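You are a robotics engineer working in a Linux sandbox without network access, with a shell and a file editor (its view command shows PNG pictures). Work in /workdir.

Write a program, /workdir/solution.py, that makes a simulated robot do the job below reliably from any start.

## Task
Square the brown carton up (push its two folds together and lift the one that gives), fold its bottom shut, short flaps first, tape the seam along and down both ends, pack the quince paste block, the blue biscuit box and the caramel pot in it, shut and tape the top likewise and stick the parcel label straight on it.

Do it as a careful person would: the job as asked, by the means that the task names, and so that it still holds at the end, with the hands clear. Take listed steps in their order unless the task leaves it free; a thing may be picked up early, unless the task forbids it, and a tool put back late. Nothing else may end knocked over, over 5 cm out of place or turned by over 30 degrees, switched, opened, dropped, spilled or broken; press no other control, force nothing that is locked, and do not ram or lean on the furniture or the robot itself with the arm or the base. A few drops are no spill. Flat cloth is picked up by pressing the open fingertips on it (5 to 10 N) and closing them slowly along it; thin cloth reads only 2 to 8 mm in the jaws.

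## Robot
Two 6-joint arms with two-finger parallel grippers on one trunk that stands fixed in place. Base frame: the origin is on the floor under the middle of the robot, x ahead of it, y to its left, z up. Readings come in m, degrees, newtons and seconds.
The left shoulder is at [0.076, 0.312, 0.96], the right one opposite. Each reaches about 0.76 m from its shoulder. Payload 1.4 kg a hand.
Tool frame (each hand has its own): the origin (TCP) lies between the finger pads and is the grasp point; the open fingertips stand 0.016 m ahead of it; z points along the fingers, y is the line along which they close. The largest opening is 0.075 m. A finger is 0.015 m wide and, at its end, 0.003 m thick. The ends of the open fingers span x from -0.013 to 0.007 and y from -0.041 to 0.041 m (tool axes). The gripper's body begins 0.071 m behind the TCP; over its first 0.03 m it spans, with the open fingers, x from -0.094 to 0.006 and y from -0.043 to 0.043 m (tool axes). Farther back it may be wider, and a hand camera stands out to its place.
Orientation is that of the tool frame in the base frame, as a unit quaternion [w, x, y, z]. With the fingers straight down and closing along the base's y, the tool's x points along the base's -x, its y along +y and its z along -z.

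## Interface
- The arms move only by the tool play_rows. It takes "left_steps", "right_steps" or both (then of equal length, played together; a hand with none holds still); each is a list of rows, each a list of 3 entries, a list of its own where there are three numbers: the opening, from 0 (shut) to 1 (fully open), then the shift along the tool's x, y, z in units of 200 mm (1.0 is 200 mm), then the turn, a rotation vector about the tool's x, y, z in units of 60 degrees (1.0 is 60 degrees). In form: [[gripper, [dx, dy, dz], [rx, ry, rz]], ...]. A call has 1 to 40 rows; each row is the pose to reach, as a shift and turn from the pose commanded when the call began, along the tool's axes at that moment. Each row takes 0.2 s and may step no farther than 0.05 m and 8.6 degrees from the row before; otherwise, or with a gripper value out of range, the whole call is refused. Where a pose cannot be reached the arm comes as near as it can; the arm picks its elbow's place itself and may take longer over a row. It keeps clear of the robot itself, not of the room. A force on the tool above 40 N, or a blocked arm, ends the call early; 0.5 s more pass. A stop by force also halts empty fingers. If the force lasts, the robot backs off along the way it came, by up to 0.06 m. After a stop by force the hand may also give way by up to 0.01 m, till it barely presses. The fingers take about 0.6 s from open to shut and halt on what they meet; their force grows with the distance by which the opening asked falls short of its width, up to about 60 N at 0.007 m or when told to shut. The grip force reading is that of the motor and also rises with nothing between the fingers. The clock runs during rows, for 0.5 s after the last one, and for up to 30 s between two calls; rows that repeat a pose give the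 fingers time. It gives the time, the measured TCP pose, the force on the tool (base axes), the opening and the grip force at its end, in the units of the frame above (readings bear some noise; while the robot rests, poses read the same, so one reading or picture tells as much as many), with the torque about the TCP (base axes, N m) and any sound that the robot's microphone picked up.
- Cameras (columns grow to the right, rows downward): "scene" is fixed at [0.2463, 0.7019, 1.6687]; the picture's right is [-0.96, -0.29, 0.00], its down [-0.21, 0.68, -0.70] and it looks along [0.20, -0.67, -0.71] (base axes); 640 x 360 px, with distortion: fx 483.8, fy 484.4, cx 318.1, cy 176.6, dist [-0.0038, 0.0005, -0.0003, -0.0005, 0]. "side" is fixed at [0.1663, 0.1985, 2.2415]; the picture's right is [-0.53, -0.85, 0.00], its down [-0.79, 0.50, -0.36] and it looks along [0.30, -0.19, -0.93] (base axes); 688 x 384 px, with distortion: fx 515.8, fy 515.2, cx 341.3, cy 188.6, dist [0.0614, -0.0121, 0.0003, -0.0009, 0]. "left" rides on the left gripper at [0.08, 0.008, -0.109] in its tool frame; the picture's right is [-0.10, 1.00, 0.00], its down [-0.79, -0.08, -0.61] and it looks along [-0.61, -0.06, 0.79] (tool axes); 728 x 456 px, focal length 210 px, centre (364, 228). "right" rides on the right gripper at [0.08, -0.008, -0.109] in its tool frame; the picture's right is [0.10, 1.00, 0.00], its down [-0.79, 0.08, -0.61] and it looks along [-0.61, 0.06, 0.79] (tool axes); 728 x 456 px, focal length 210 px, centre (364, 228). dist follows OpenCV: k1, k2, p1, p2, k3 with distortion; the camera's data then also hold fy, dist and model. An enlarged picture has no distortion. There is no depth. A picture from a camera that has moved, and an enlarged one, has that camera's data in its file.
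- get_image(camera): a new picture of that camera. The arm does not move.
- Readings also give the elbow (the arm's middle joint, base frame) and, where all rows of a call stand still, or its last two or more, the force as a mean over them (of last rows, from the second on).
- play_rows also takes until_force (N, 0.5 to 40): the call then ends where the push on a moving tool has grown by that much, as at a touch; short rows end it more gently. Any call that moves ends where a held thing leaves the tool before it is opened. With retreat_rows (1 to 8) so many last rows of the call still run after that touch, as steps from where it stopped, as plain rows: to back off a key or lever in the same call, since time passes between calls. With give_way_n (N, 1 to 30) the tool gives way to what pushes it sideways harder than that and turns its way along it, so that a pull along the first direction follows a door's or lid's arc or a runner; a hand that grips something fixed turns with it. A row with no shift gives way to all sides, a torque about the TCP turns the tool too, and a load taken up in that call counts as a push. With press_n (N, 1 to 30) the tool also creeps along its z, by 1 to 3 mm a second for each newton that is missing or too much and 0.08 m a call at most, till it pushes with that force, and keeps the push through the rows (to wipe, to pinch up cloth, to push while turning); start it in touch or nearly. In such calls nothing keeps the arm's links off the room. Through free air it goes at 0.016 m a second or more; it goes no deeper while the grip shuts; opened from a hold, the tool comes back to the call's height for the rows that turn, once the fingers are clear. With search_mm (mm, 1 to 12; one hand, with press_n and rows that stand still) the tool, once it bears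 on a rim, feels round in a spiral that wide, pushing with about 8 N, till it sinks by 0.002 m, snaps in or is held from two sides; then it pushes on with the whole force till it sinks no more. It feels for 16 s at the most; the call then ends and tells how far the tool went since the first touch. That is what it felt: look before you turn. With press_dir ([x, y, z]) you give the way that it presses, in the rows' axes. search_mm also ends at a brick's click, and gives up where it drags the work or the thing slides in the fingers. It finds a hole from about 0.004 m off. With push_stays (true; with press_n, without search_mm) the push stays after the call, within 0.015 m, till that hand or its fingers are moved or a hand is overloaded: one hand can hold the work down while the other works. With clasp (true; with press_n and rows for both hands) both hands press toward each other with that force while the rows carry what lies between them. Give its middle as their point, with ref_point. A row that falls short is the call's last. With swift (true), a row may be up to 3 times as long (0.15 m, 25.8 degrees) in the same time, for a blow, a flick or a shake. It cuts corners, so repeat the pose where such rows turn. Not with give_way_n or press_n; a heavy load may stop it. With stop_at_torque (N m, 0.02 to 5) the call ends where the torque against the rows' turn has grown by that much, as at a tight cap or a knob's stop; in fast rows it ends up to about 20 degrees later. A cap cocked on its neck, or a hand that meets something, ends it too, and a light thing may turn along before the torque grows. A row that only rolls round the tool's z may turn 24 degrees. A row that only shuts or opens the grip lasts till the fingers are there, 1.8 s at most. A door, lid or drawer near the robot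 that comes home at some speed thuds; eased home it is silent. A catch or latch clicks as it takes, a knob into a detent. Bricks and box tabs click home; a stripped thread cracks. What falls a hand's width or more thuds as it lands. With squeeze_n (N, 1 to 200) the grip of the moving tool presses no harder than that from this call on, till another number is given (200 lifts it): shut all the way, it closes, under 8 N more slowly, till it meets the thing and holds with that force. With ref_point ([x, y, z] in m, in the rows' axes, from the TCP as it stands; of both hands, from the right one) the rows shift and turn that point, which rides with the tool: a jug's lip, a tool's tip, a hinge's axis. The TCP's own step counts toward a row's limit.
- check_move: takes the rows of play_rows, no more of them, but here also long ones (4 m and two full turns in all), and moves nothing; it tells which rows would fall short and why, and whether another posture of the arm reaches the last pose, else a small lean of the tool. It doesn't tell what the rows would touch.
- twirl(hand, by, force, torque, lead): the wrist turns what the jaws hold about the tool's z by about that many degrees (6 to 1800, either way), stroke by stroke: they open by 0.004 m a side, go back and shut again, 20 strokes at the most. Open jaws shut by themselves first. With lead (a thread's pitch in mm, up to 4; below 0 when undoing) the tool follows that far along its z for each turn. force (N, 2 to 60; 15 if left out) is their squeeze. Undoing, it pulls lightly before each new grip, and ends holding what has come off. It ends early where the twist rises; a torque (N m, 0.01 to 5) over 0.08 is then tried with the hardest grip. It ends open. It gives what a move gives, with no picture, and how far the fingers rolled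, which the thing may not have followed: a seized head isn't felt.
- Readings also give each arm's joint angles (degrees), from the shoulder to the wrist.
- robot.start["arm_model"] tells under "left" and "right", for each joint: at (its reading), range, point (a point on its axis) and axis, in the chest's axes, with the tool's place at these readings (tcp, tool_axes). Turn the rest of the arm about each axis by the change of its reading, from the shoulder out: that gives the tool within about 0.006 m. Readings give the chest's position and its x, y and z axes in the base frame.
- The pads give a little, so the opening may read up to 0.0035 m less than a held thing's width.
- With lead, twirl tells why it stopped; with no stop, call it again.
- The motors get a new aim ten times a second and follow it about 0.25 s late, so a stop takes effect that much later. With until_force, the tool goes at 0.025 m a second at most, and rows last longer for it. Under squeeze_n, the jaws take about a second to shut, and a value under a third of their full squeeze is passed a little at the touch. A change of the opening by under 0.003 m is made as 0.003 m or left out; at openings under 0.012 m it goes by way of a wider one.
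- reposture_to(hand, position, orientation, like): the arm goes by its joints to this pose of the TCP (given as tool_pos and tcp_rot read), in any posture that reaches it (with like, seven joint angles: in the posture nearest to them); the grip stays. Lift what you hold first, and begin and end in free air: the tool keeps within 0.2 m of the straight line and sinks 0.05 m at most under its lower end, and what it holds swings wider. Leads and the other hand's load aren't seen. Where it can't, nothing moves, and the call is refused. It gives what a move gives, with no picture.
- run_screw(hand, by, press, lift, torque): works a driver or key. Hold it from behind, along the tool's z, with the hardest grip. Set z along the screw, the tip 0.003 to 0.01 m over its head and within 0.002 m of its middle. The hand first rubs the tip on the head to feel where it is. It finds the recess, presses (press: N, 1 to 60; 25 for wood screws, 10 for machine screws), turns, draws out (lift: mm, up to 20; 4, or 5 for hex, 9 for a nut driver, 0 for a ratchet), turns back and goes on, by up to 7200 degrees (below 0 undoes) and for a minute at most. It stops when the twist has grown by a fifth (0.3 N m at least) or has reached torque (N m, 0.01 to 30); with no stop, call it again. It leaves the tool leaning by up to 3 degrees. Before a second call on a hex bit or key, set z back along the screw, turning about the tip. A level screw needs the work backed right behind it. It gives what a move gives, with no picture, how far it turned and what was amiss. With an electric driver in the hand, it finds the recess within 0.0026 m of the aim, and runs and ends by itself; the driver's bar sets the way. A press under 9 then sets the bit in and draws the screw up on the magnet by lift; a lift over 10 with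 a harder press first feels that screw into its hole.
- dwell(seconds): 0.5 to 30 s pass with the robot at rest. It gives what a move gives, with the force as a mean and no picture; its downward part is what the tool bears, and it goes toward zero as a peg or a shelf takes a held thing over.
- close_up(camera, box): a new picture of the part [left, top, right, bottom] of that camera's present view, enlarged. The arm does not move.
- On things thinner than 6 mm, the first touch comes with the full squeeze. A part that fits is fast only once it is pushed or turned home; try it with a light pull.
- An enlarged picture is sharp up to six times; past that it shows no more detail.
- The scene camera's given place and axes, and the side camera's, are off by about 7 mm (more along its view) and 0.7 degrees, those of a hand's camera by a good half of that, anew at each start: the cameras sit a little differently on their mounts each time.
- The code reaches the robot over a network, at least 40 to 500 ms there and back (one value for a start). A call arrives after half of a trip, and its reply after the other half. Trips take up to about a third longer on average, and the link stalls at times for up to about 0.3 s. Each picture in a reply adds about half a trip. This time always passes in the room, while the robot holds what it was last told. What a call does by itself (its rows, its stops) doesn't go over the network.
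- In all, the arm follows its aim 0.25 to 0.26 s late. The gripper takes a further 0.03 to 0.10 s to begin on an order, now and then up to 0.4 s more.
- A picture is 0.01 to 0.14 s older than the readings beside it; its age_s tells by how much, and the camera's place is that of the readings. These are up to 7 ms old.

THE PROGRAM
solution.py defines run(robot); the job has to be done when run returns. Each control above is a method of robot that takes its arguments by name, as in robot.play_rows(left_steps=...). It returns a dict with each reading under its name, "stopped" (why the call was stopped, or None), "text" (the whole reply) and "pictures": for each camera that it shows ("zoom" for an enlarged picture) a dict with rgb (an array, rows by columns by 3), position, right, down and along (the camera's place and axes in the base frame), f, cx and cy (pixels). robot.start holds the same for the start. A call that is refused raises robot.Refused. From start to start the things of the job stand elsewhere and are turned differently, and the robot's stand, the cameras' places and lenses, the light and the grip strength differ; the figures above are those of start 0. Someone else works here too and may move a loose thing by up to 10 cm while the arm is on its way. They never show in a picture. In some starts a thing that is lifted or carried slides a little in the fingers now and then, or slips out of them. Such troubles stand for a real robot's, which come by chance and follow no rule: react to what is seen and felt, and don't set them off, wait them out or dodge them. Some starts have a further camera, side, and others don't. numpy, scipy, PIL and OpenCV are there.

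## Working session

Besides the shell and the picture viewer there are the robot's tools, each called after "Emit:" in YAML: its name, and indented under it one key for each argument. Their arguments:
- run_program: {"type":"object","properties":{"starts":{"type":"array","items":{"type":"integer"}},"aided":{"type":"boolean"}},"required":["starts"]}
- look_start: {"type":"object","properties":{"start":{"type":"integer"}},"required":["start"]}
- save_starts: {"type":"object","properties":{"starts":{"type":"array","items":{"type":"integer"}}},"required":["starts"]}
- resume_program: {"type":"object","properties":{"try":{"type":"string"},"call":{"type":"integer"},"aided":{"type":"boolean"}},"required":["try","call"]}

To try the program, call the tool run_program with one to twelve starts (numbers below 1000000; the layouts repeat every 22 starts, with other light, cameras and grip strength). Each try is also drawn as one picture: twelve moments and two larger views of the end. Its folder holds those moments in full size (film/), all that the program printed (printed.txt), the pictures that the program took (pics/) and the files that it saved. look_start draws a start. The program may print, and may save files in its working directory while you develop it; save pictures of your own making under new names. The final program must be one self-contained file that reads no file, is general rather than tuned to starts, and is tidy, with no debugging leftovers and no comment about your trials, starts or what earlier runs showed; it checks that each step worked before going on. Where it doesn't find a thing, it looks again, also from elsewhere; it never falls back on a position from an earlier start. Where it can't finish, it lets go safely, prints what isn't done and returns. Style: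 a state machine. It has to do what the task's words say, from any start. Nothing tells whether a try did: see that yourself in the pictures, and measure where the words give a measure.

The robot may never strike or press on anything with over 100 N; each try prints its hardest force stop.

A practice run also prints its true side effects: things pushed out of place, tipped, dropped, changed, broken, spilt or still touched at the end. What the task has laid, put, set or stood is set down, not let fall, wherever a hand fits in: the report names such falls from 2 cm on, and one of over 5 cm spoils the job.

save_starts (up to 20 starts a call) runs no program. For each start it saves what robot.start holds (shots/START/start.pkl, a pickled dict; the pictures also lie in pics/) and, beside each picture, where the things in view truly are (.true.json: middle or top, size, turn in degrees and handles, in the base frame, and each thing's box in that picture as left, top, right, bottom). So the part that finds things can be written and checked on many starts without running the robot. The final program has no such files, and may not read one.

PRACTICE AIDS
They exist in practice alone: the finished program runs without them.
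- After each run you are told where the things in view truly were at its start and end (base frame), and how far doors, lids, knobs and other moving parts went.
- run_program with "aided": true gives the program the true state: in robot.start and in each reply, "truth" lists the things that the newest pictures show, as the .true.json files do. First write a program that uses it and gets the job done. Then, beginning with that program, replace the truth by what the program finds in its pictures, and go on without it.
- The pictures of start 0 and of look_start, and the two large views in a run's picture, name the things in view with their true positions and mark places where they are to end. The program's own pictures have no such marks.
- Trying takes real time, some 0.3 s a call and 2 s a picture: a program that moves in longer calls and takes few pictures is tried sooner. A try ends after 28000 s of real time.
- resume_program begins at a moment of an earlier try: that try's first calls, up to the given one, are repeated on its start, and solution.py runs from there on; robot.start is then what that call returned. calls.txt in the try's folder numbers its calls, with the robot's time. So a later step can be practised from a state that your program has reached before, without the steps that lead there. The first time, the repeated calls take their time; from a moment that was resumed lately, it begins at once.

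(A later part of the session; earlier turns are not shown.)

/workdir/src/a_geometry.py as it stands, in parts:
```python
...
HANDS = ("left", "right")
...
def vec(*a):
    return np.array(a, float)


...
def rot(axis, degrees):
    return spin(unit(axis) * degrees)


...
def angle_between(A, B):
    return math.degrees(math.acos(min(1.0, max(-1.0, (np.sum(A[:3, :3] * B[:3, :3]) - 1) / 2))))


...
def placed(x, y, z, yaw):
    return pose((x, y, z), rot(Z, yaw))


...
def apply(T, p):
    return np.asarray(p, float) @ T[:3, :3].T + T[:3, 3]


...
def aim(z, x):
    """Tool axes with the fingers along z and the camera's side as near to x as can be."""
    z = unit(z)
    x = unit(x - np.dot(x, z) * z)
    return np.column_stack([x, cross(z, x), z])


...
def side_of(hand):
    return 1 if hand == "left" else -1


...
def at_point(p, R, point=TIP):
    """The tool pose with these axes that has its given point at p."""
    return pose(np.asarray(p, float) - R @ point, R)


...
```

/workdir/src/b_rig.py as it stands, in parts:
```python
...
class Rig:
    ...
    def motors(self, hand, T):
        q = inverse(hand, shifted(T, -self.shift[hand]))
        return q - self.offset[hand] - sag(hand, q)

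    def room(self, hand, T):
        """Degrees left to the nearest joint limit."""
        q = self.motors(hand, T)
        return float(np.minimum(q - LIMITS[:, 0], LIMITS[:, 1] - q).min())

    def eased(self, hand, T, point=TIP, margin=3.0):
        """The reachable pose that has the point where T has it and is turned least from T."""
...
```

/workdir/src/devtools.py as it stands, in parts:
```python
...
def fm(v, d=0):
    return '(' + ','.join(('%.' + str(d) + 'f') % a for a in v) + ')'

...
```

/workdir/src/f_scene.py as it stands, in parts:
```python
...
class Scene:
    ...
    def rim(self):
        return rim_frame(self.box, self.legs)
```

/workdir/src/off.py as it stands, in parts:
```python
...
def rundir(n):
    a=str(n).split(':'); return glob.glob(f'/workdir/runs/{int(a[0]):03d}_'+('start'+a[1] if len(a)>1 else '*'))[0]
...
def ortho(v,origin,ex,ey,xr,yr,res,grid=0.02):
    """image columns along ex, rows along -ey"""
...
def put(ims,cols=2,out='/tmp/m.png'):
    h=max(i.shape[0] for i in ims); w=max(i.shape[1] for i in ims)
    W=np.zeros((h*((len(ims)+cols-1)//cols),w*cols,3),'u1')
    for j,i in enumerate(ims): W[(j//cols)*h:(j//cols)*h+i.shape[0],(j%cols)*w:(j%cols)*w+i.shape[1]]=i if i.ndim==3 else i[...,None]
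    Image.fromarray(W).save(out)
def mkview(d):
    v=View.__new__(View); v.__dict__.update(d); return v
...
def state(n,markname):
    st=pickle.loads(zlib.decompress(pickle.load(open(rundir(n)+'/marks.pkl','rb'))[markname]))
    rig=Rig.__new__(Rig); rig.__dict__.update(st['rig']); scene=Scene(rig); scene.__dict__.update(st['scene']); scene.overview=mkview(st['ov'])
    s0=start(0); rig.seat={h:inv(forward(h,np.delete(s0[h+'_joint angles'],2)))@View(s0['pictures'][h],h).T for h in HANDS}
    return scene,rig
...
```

```bash
cd /workdir; cat dev/s5.py dev/s6.py; ls dev; cat /tmp/v.py
```

```text
def flip(rig, W, goal, force=6):
    """W: rim frame of the carton standing bottom up."""
    depth, half = 0.072, SHORT / 2 + CARD
    def hands(F, roll, slant, gap=0.0, push=0.0):
        out = {}
        for h in HANDS:
            s = side_of(h); k = slant if h == 'right' else 0.3 * slant
            R = aim(-s * Y + 0.3 * k * X - 0.2 * k * Z, rot(Y, roll) @ X)
            T = F @ at_point(s * (half + gap) * Y, R, vec(-0.003, 0, 0.016))
            out[h] = rig.order(h, T, -s * push * F[:3, 1] + 0.5 * Z * (push > 0))
        return out
    def run(seq, **k): return rig.go(**k, **{h: [w[h] for w in seq] for h in HANDS})
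    A, B = W @ pose(-depth * Z), goal @ pose(-depth * Z)
    def lifted(roll):
        c = [(x, z) for x in (-0.11, 0.11) for z in (depth + 0.002, depth - HIGH - FLAP)]
        low = min(z * cosd(roll) - x * sind(roll) for x, z in c)
        return pose((*B[:2, 3], TABLE - low + 0.025), B[:3, :3])
    print('room', [[round(room(h, w[h])) for h in HANDS] for w in (hands(A, 0, 1, 0.03), hands(A, 0, 1), hands(B, 0, 0), hands(lifted(90), 90, 0), hands(lifted(180), 180, 0), hands(shifted(lifted(180), -0.03 * Z), 180, 0, 0.02))])
    P = hands(A, 0, 1, 0.025)
    rig.travel(grips={h: 0.045 for h in HANDS}, **{h: shifted(T, 0.11 * Z) for h, T in P.items()})
    rig.go(**P); rig.settle(**P); status(rig, 'at')
    run([hands(A, 0, 1), hands(A, 0, 1, 0, force)], step=0.008); status(rig, 'clasp'); rig.look('side'); show_truth(rig)
    run([hands(shifted(blend(A, B, s), 0.0 * Z), 0, 1 - s, 0, force) for s in np.linspace(0.1, 1, 10)], step=0.015); status(rig, 'carried'); rig.look('side'); show_truth(rig)
    for part in ((0, 15, 30, 45), (60, 75, 90), (105, 120, 135), (150, 165, 180)):
        run([hands(lifted(a), a, 0, 0, force) for a in part], step=0.015, turn=5); rig.look('side'); status(rig, str(part[-1])); show_truth(rig)
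    D = shifted(lifted(180), -0.028 * Z)
    run([hands(D, 180, 0, 0, force)], step=0.006); rig.look('side'); show_truth(rig, 'down')
    run([hands(D, 180, 0), hands(D, 180, 0.5, 0.02)], step=0.008)
    run([hands(shifted(D, 0.16 * Z), 180, 0.5, 0.03)]); rig.look('side'); show_truth(rig, 'free')

def flare(rig, W, top=78):
    def at(h, a, off=0.0, force=0.0):
        s = side_of(h)
        R = lean_axes(-s * np.interp(a, (0, top), (12, 20)), -20, 90 + 16 * s)
        p, n = on_flap(s * X, LONG, -a, 0.052, -0.008 - off)
        push = on_flap(s * X, LONG, -a + 12 * sind(2 * a), 0)[1]
        return rig.order(h, W @ at_point(p, R), force * W[:3, :3] @ push)
    A = {h: at(h, 0, 0.02) for h in HANDS}
    print('room', [[round(room(h, at(h, a))) for a in (0, 40, top)] for h in HANDS])
    rig.travel(grips={h: 0 for h in HANDS}, **{h: shifted(T, 0.06 * Z) for h, T in A.items()})
    rig.go(step=0.015, **A); rig.settle(**A)
    rig.go(step=0.008, **{h: [at(h, a, 0, np.interp(a, (0, 15, 80), (2, 4, 5))) for a in np.linspace(0, top, 7)] for h in HANDS}); rig.look('side'); show_truth(rig, 'flared')
    rig.go(step=0.012, **{h: [at(h, top - 15), at(h, 35), shifted(at(h, 30), 0.07 * Z)] for h in HANDS}); rig.look('side'); show_truth(rig, 'free')

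def thing(rig, name):
    t = truth(rig).get(name)
    return t and 'c%s yaw%.0f tilt%.0f' % (fm(1000 * vec(*t['centre'])), t['yaw'], t['tilt'])

def eased(hand, T, margin=4):
    d = unit((T[:3, 3] - arm_base(hand)) * (1, 1, 0))
    for extra in range(0, 60, 2):
        S = turned(T, np.cross(d, Z), extra, T[:3, 3])
        if room(hand, S) >= margin: return S
    return T

def pack(rig, W, name, u, tilt, rise, squeeze):
    t = truth(rig)[name]; height = t['size'][2]
    G = at_point((0, 0, height - 0.024), rot(Y, -tilt) @ aim(-Z, X))
    yaws = range(0, 360, 10) if 'pot' in name else (t['yaw'], t['yaw'] + 180)
    picks = [(pose((*t['centre'][:2], TABLE), rot(Z, a)) @ G, a) for a in yaws]
    P = max(picks, key=lambda b: min(room('left', b[0]), room('left', shifted(b[0], 0.05 * Z))))[0]
    E = W @ pose((u, 0, -HIGH + 0.006 + rise)) @ G
    def up(T, dz, du=0): return eased('left', shifted(T, dz * Z - du * u * W[:3, 0]))
    print(name, 'room', [round(room('left', T)) for T in (P, E)])
    rig.travel(left=[up(P, 0.17)], grips={'left': 0.075}); rig.go(left=up(P, 0.04)); rig.settle(left=up(P, 0.04))
    rig.go(step=0.015, left=shifted(P, rig.cmd['left'][:3, 3] - up(P, 0.04)[:3, 3])); rig.set_grip(left=0, rows=2, squeeze=squeeze); status(rig, 'grip F%.1f' % rig.now['left_gripper_force'], ['left'])
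    assert not rig.go(left=[up(P, 0.05), up(P, 0.2)], carrying=True); status(rig, 'up', ['left'])
    over = up(E, 0.185 - rise, 0.5)
    rig.travel(left=over); rig.settle(left=over); save(rig.look('left'), name[:3] + '_over'); status(rig, 'over', ['left'])
    rig.go(step=0.015, left=[up(E, 0.12 - rise, 0.4), up(E, 0.075 - rise, 0.3), up(E, 0.02)]); rig.settle(left=up(E, 0.02))
    rig.go(step=0.008, left=shifted(rig.cmd['left'], -0.022 * Z)); status(rig, 'down', ['left']); rig.look('side'); print(thing(rig, name)); save(rig.look('scene'), name[:3] + '_in')
    rig.set_grip(left=0.072, rows=2)
    rig.go(step=0.02, left=[up(E, 0.05, 0.2), up(E, 0.12 - rise, 0.4), over]); rig.look('left'); print(thing(rig, name)); rig.look('side'); show_truth(rig)
ba1.py
ba2.py
base.py
cam.py
clear.py
devtools.py
e1.py
e10.py
e11.py
e12.py
e13.py
e14.py
e15.py
e16.py
e17.py
e18.py
e19.py
e2.py
e20.py
e21.py
e22.py
e23.py
e24.py
e25.py
e26.py
e27.py
e28.py
e29.py
e3.py
e30.py
e31.py
e32.py
e33.py
e34.py
e35.py
e4.py
e5.py
e6.py
e7.py
e8.py
e9.py
gunm.py
mk.py
model.py
off.py
opt.py
rig0.py
rig1.py
s1.py
s2.py
s3.py
s4.py
s5.py
s6.py
s7.py
s8.py
test_kin.py
exec(open('/workdir/src/off.py').read())
import sys
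r=rundir(sys.argv[1]); cam=sys.argv[2]; fs=sorted(glob.glob(f'{r}/pics/*_{cam}.png'))
idx=eval(sys.argv[3]); p=vec(*eval(sys.argv[4])); half=int(sys.argv[5]); k=float(sys.argv[6]) if len(sys.argv)>6 else 3; cols=int(sys.argv[7]) if len(sys.argv)>7 else 3
print(len(fs),[os.path.basename(f)[:3] for f in fs][-30:])
ims=[]
for i in idx:
    v=loadp(fs[i]); u=np.int32(v.project(p)); im=cv2.copyMakeBorder(v.rgb,200,200,200,200,0)[u[1]+200-half:u[1]+200+half,u[0]+200-half:u[0]+200+half]
    im=cv2.resize(im,None,fx=k,fy=k,interpolation=cv2.INTER_CUBIC); cv2.putText(im,os.path.basename(fs[i])[:3],(3,14),0,0.5,(255,255,0),1); ims.append(im)
put(ims,cols)
```

```bash
cd /workdir; cat > /tmp/t.py <<'E'
exec(open('/workdir/src/off.py').read())
scene,rig=state('64:13','tapedB')
V,th=pickle.load(open(rundir('64:13')+'/v206.pkl','rb')); V=[mkview(d) for d in V]
W=scene.rim(); ims=[]
for v in V[1:]:
    ims.append(ortho(v,apply(W,(-.1085,0,0)),-W[:3,1],Z,(-.08,.08),(-.11,.01),0.0005))
for v in V[:2]:
    ims.append(ortho(v,apply(W,(0,0,.002)),W[:3,0],W[:3,1],(-.12,.12),(-.08,.08),0.0006))
F,_=pickle.load(open(rundir('64:13')+'/far.pkl','rb')); v=mkview(F[0])
ims.append(ortho(v,apply(W,(.1085,0,0)),W[:3,1],Z,(-.08,.08),(-.11,.01),0.0005))
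ims.append(cv2.resize(V[0].rgb,(400,225)))
put(ims,3)
E
python3 /tmp/t.py; ls /workdir /workdir/start0 /workdir/start0/pics; python3 - <<'E'
import json
for t in json.load(open('/workdir/shots/0/pics/000_scene.true.json'))['things']:
    if 'carton' not in t['name']: print(t)
E
```

```text
/workdir:
dev
mont.py
pics
runs
shots
solution.py
src
start0

/workdir/start0:
pics

/workdir/start0/pics:
000_left.json
000_left.png
000_right.json
000_right.png
000_scene.json
000_scene.png
000_side.json
000_side.png
{'name': 'quince paste block', 'centre': [0.629, 0.25, 0.758], 'size': [0.1, 0.052, 0.036], 'yaw': 25.0, 'tilt': 0, 'foot_top_z': [0.74, 0.776], 'box': [184, 287, 236, 321]}
{'name': 'blue biscuit box', 'centre': [0.497, 0.12, 0.761], 'size': [0.11, 0.05, 0.042], 'yaw': -5.0, 'tilt': 0, 'foot_top_z': [0.74, 0.782], 'box': [263, 248, 318, 291]}
{'name': 'caramel pot', 'centre': [0.458, 0.241, 0.764], 'size': [0.054, 0.054, 0.048], 'yaw': 73.0, 'tilt': 0, 'foot_top_z': [0.74, 0.788], 'box': [274, 304, 302, 333]}
{'name': 'parcel label', 'centre': [0.722, 0.029, 0.815], 'size': [0.076, 0.114, 0.0], 'yaw': -103.0, 'tilt': 0, 'foot_top_z': [0.814, 0.816], 'box': [184, 183, 242, 222]}
```

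View /workdir/start0/pics/000_scene.png

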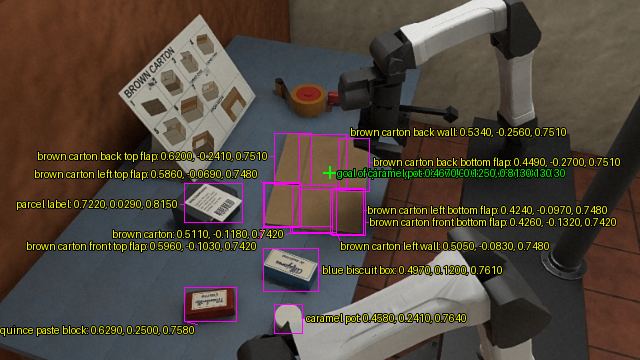

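View /tmp/m.png

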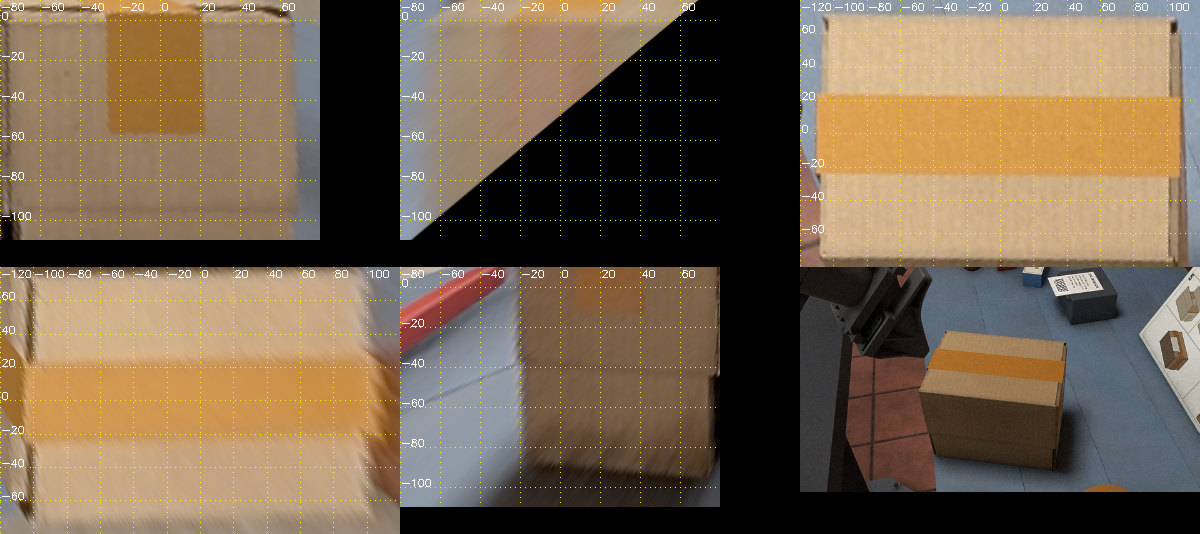

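```bash
cd /workdir; ls runs | head -80 | tr '\n' ' '; ls runs/001*/ runs/002*/ | head -60 | tr '\n' ' '
```

```text
003_start12 004_start13 005_start13 006_start13 007_start13 008_start13 009_start13 010_start13 011_start13 012_start13 013_start13 014_start13 015_start13 016_start13 017_start13 018_start13 019_start13 020_start13 021_start13 022_start13 023_start13 024_start13 025_start13 026_start13 027_start13 028_start13 029_start13 030_start13 031_start13 032_start13 033_start13 034_start13 035_start13 036_start13 037_start13 038_start13 039_start13 040_start13 041_start13 042_start13 043_start13 044_start13 045_start13 046_start13 047_start13 048_start13 049_start13 050_start13 051_start13 052_start0 052_start20 053_start0 053_start13 053_start4 054_start13 054_start8 054_start9 055_start9 056_start9 057_start13 057_start8 058_start13 059_start13 060_start13 061_start13 062_start13 063_start13 064_start13 ls: cannot access 'runs/001*/': No such file or directory
ls: cannot access 'runs/002*/': No such file or directory
```

```bash
cd /workdir; ls runs/003_start12 runs/003_start12/pics | tr '\n' ' '; echo; ls pics | head -20
```

```text
runs/003_start12: calls.txt film film.png pics printed.txt solution.py z_card.png z_cardA.png z_cardB.png z_cardC.png z_cardD.png z_carton.png z_carton2.png z_carton3.png z_gun.png z_label.png  runs/003_start12/pics: 000_left.json 000_left.png 000_right.json 000_right.png 000_scene.json 000_scene.png 000_side.json 000_side.png 001_zoom.json 001_zoom.png 002_zoom.json 002_zoom.png 003_zoom.json 003_zoom.png 004_zoom.json 004_zoom.png 005_zoom.json 005_zoom.png 006_zoom.json 006_zoom.png 007_zoom.json 007_zoom.png 008_zoom.json 008_zoom.png 009_zoom.json 009_zoom.png 010_zoom.json 010_zoom.png 011_side.json 011_side.png 
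```

```bash
cd /workdir; python3 - <<'E'
exec(open('/workdir/src/off.py').read())
r='/workdir/runs/003_start12/'
put([np.array(Image.open(r+f'z_{n}.png').convert('RGB').resize((640,360))) for n in ('card','cardC','cardD','label')],2)
E
```

```text
(no output)
```

View /tmp/m.png

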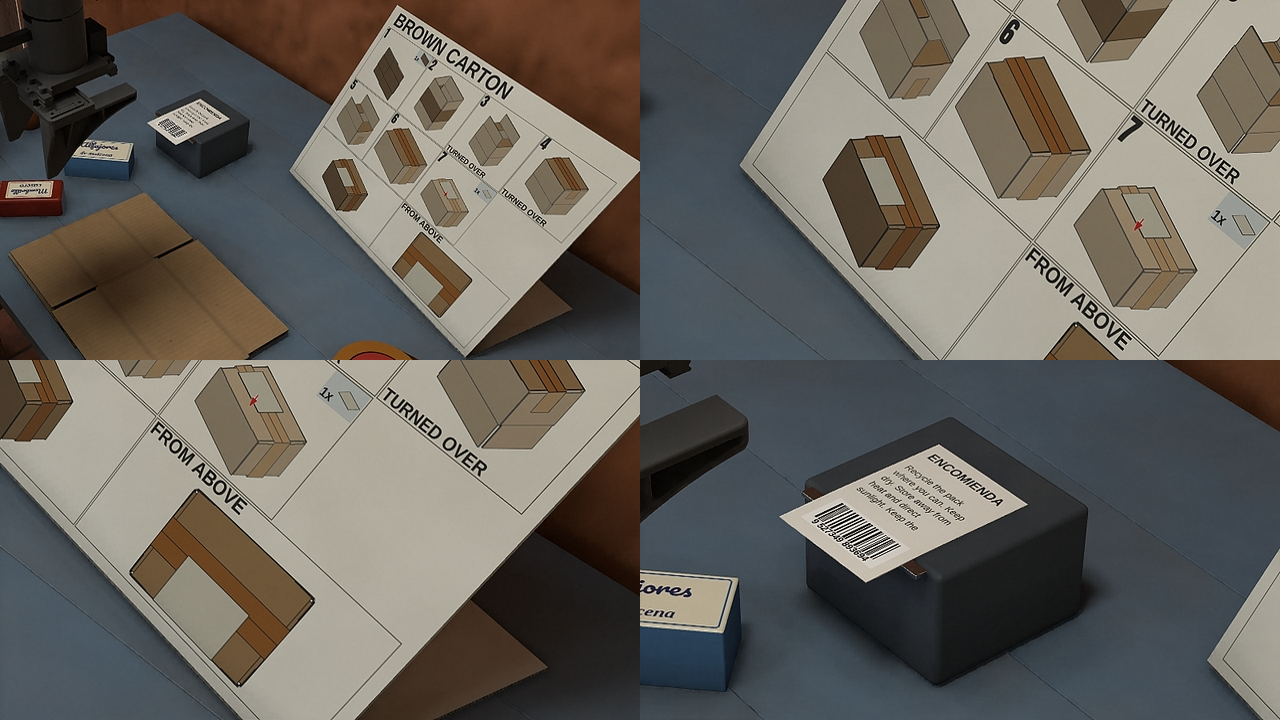

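```bash
cd /workdir; python3 - <<'E'
exec(open('/workdir/src/off.py').read())
im=np.array(Image.open('/workdir/runs/003_start12/z_cardD.png').convert('RGB')); print(im.shape)
k=im.shape[1]/640
src=np.float32([(196,129),(316,242),(239,327),(131,211)])*k
dst=np.float32([(60,60),(60+434,60),(60+434,60+294),(60,60+294)])
H=cv2.getPerspectiveTransform(src,dst); put([cv2.warpPerspective(im,H,(560,420))],1)
E
grep -il goal shots/0/pics/*.json runs/064_start13/* 2>/dev/null | head; python3 -c "
import json
d=json.load(open('/workdir/shots/0/pics/000_scene.true.json')); print([k for k in d]); print({k:v for k,v in d.items() if k!='things'})"
```

```text
(358, 640, 3)
runs/064_start13/solution.py
['time_s', 'things']
{'time_s': 0.0}
```

View /tmp/m.png

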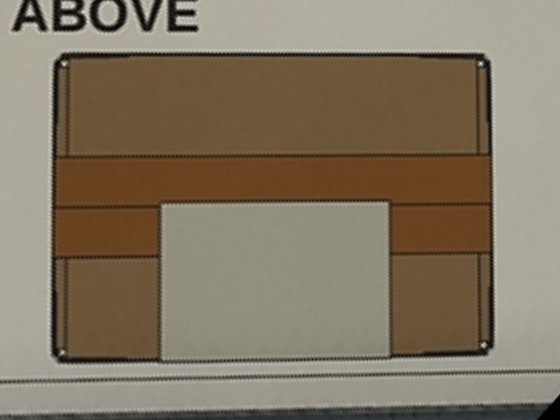

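```bash
cd /workdir
cat > /tmp/t.py <<'E'
exec(open('/workdir/src/off.py').read())
for r,m in (('64:13','tapedB'),('56:9','stands')):
    scene,rig=state(r,m)
    def hands(F,roll,slant,tilt=0,gap=0):
        out={}
        for h in HANDS:
            s=side_of(h)
            R=aim(-s*Y+math.tan(math.radians(slant[h]))*X-math.tan(math.radians(tilt))*Z,rot(Y,roll)@X)
            out[h]=F@at_point(s*(0.0735+gap)*Y,R,vec(-0.003,0,0.016))
        return out
    def rep(tag,H):
        print(tag,' '.join('%s r%.0f dev%.0f q%s'%(h[0],rig.room(h,T),angle_between(T,rig.eased(h,T)),fm(rig.motors(h,rig.eased(h,T)))) for h,T in H.items()))
    for spot in ((.427,-.221,-21),(.47,-.15,-7),(.48,-.11,8),(.39,-.2,-15)):
        F=placed(spot[0],spot[1],.84,spot[2])
        rep(str(spot),hands(F,0,{'left':0,'right':0}))
        rep('    25',hands(F,0,{'left':0,'right':25},0,0.02))
    for x in (.40,.44):
      for roll in (0,90,180):
        rep(f'{x} {roll}',hands(placed(x,0,.92,0),roll,{'left':0,'right':0}))
    rep('down',hands(placed(.46,-.06,.812,0),180,{'left':5,'right':15},15))
E
python3 /tmp/t.py
```

```text
(0.427, -0.221, -21) l r9 dev0 q(32,75,78,-60,11,-94) r r-9 dev3 q(-32,60,112,85,11,102)
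    25 l r7 dev0 q(30,75,79,-60,9,-94) r r-52 dev11 q(-33,47,161,-85,10,-115)
(0.47, -0.15, -7) l r16 dev0 q(26,68,97,-72,19,-94) r r-25 dev5 q(-16,62,95,85,8,115)
    25 l r14 dev0 q(23,68,99,-73,16,-94) r r-29 dev6 q(-17,51,146,-85,14,-112)
(0.48, -0.11, 8) l r3 dev0 q(25,63,115,-85,33,-94) r r-44 dev15 q(-9,66,82,85,9,115)
    25 l r0 dev1 q(23,62,118,-85,31,-95) r r-12 dev1 q(-11,57,130,-85,6,-104)
(0.39, -0.2, -15) l r13 dev0 q(34,67,101,-75,19,-94) r r-6 dev3 q(-32,59,116,85,17,98)
    25 l r12 dev0 q(31,67,103,-76,16,-94) r r-57 dev15 q(-35,48,165,-85,5,-115)
0.4 0 l r-1 dev0 q(9,39,142,-85,9,-96) r r-8 dev1 q(9,36,146,-85,9,-99)
0.4 90 l r6 dev0 q(8,34,133,-73,8,-4) r r6 dev0 q(8,32,137,-80,8,-1)
0.4 180 l r5 dev0 q(7,47,121,-74,7,87) r r5 dev0 q(7,45,126,-81,7,89)
0.44 0 l r6 dev0 q(8,43,132,-81,8,-94) r r-1 dev0 q(8,41,137,-85,8,-94)
0.44 90 l r5 dev0 q(7,39,122,-67,7,-4) r r6 dev0 q(7,36,127,-74,8,-1)
0.44 180 l r5 dev0 q(7,51,110,-67,7,87) r r5 dev0 q(6,49,115,-74,7,89)
down l r22 dev0 q(15,57,99,-24,24,49) r r18 dev0 q(-2,49,116,-26,20,37)
(0.427, -0.221, -21) l r9 dev0 q(33,73,84,-69,11,-92) r r-10 dev3 q(-33,60,109,85,7,108)
    25 l r6 dev0 q(30,72,85,-70,8,-92) r r-50 dev8 q(-35,49,158,-85,5,-115)
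(0.47, -0.15, -7) l r7 dev0 q(26,67,102,-81,18,-92) r r-26 dev8 q(-18,64,91,85,5,115)
    25 l r5 dev0 q(23,66,104,-83,15,-92) r r-28 dev5 q(-19,52,143,-85,9,-107)
(0.48, -0.11, 8) l r-7 dev4 q(25,58,121,-85,31,-98) r r-46 dev19 q(-11,68,79,85,5,115)
    25 l r-9 dev4 q(23,57,124,-85,29,-99) r r-12 dev3 q(-12,57,130,-85,5,-100)
(0.39, -0.2, -15) l r4 dev0 q(34,66,105,-84,19,-92) r r-7 dev3 q(-33,60,113,85,13,104)
    25 l r3 dev0 q(32,65,107,-85,16,-93) r r-55 dev11 q(-35,48,165,-85,5,-115)
0.4 0 l r-10 dev1 q(9,35,146,-85,7,-101) r r-8 dev1 q(7,36,145,-85,5,-95)
0.4 90 l r5 dev0 q(8,32,137,-81,7,-2) r r1 dev2 q(6,32,137,-78,5,1)
0.4 180 l r4 dev0 q(7,45,125,-83,6,88) r r0 dev3 q(5,45,126,-83,5,93)
0.44 0 l r-2 dev1 q(8,40,136,-85,7,-96) r r-1 dev2 q(6,41,136,-85,5,-90)
0.44 90 l r4 dev0 q(7,36,126,-75,6,-2) r r0 dev3 q(5,35,127,-72,5,1)
0.44 180 l r3 dev0 q(6,49,114,-76,5,88) r r-0 dev3 q(4,49,116,-76,5,93)
down l r21 dev0 q(14,55,104,-34,23,51) r r13 dev0 q(-4,50,113,-24,15,40)
```

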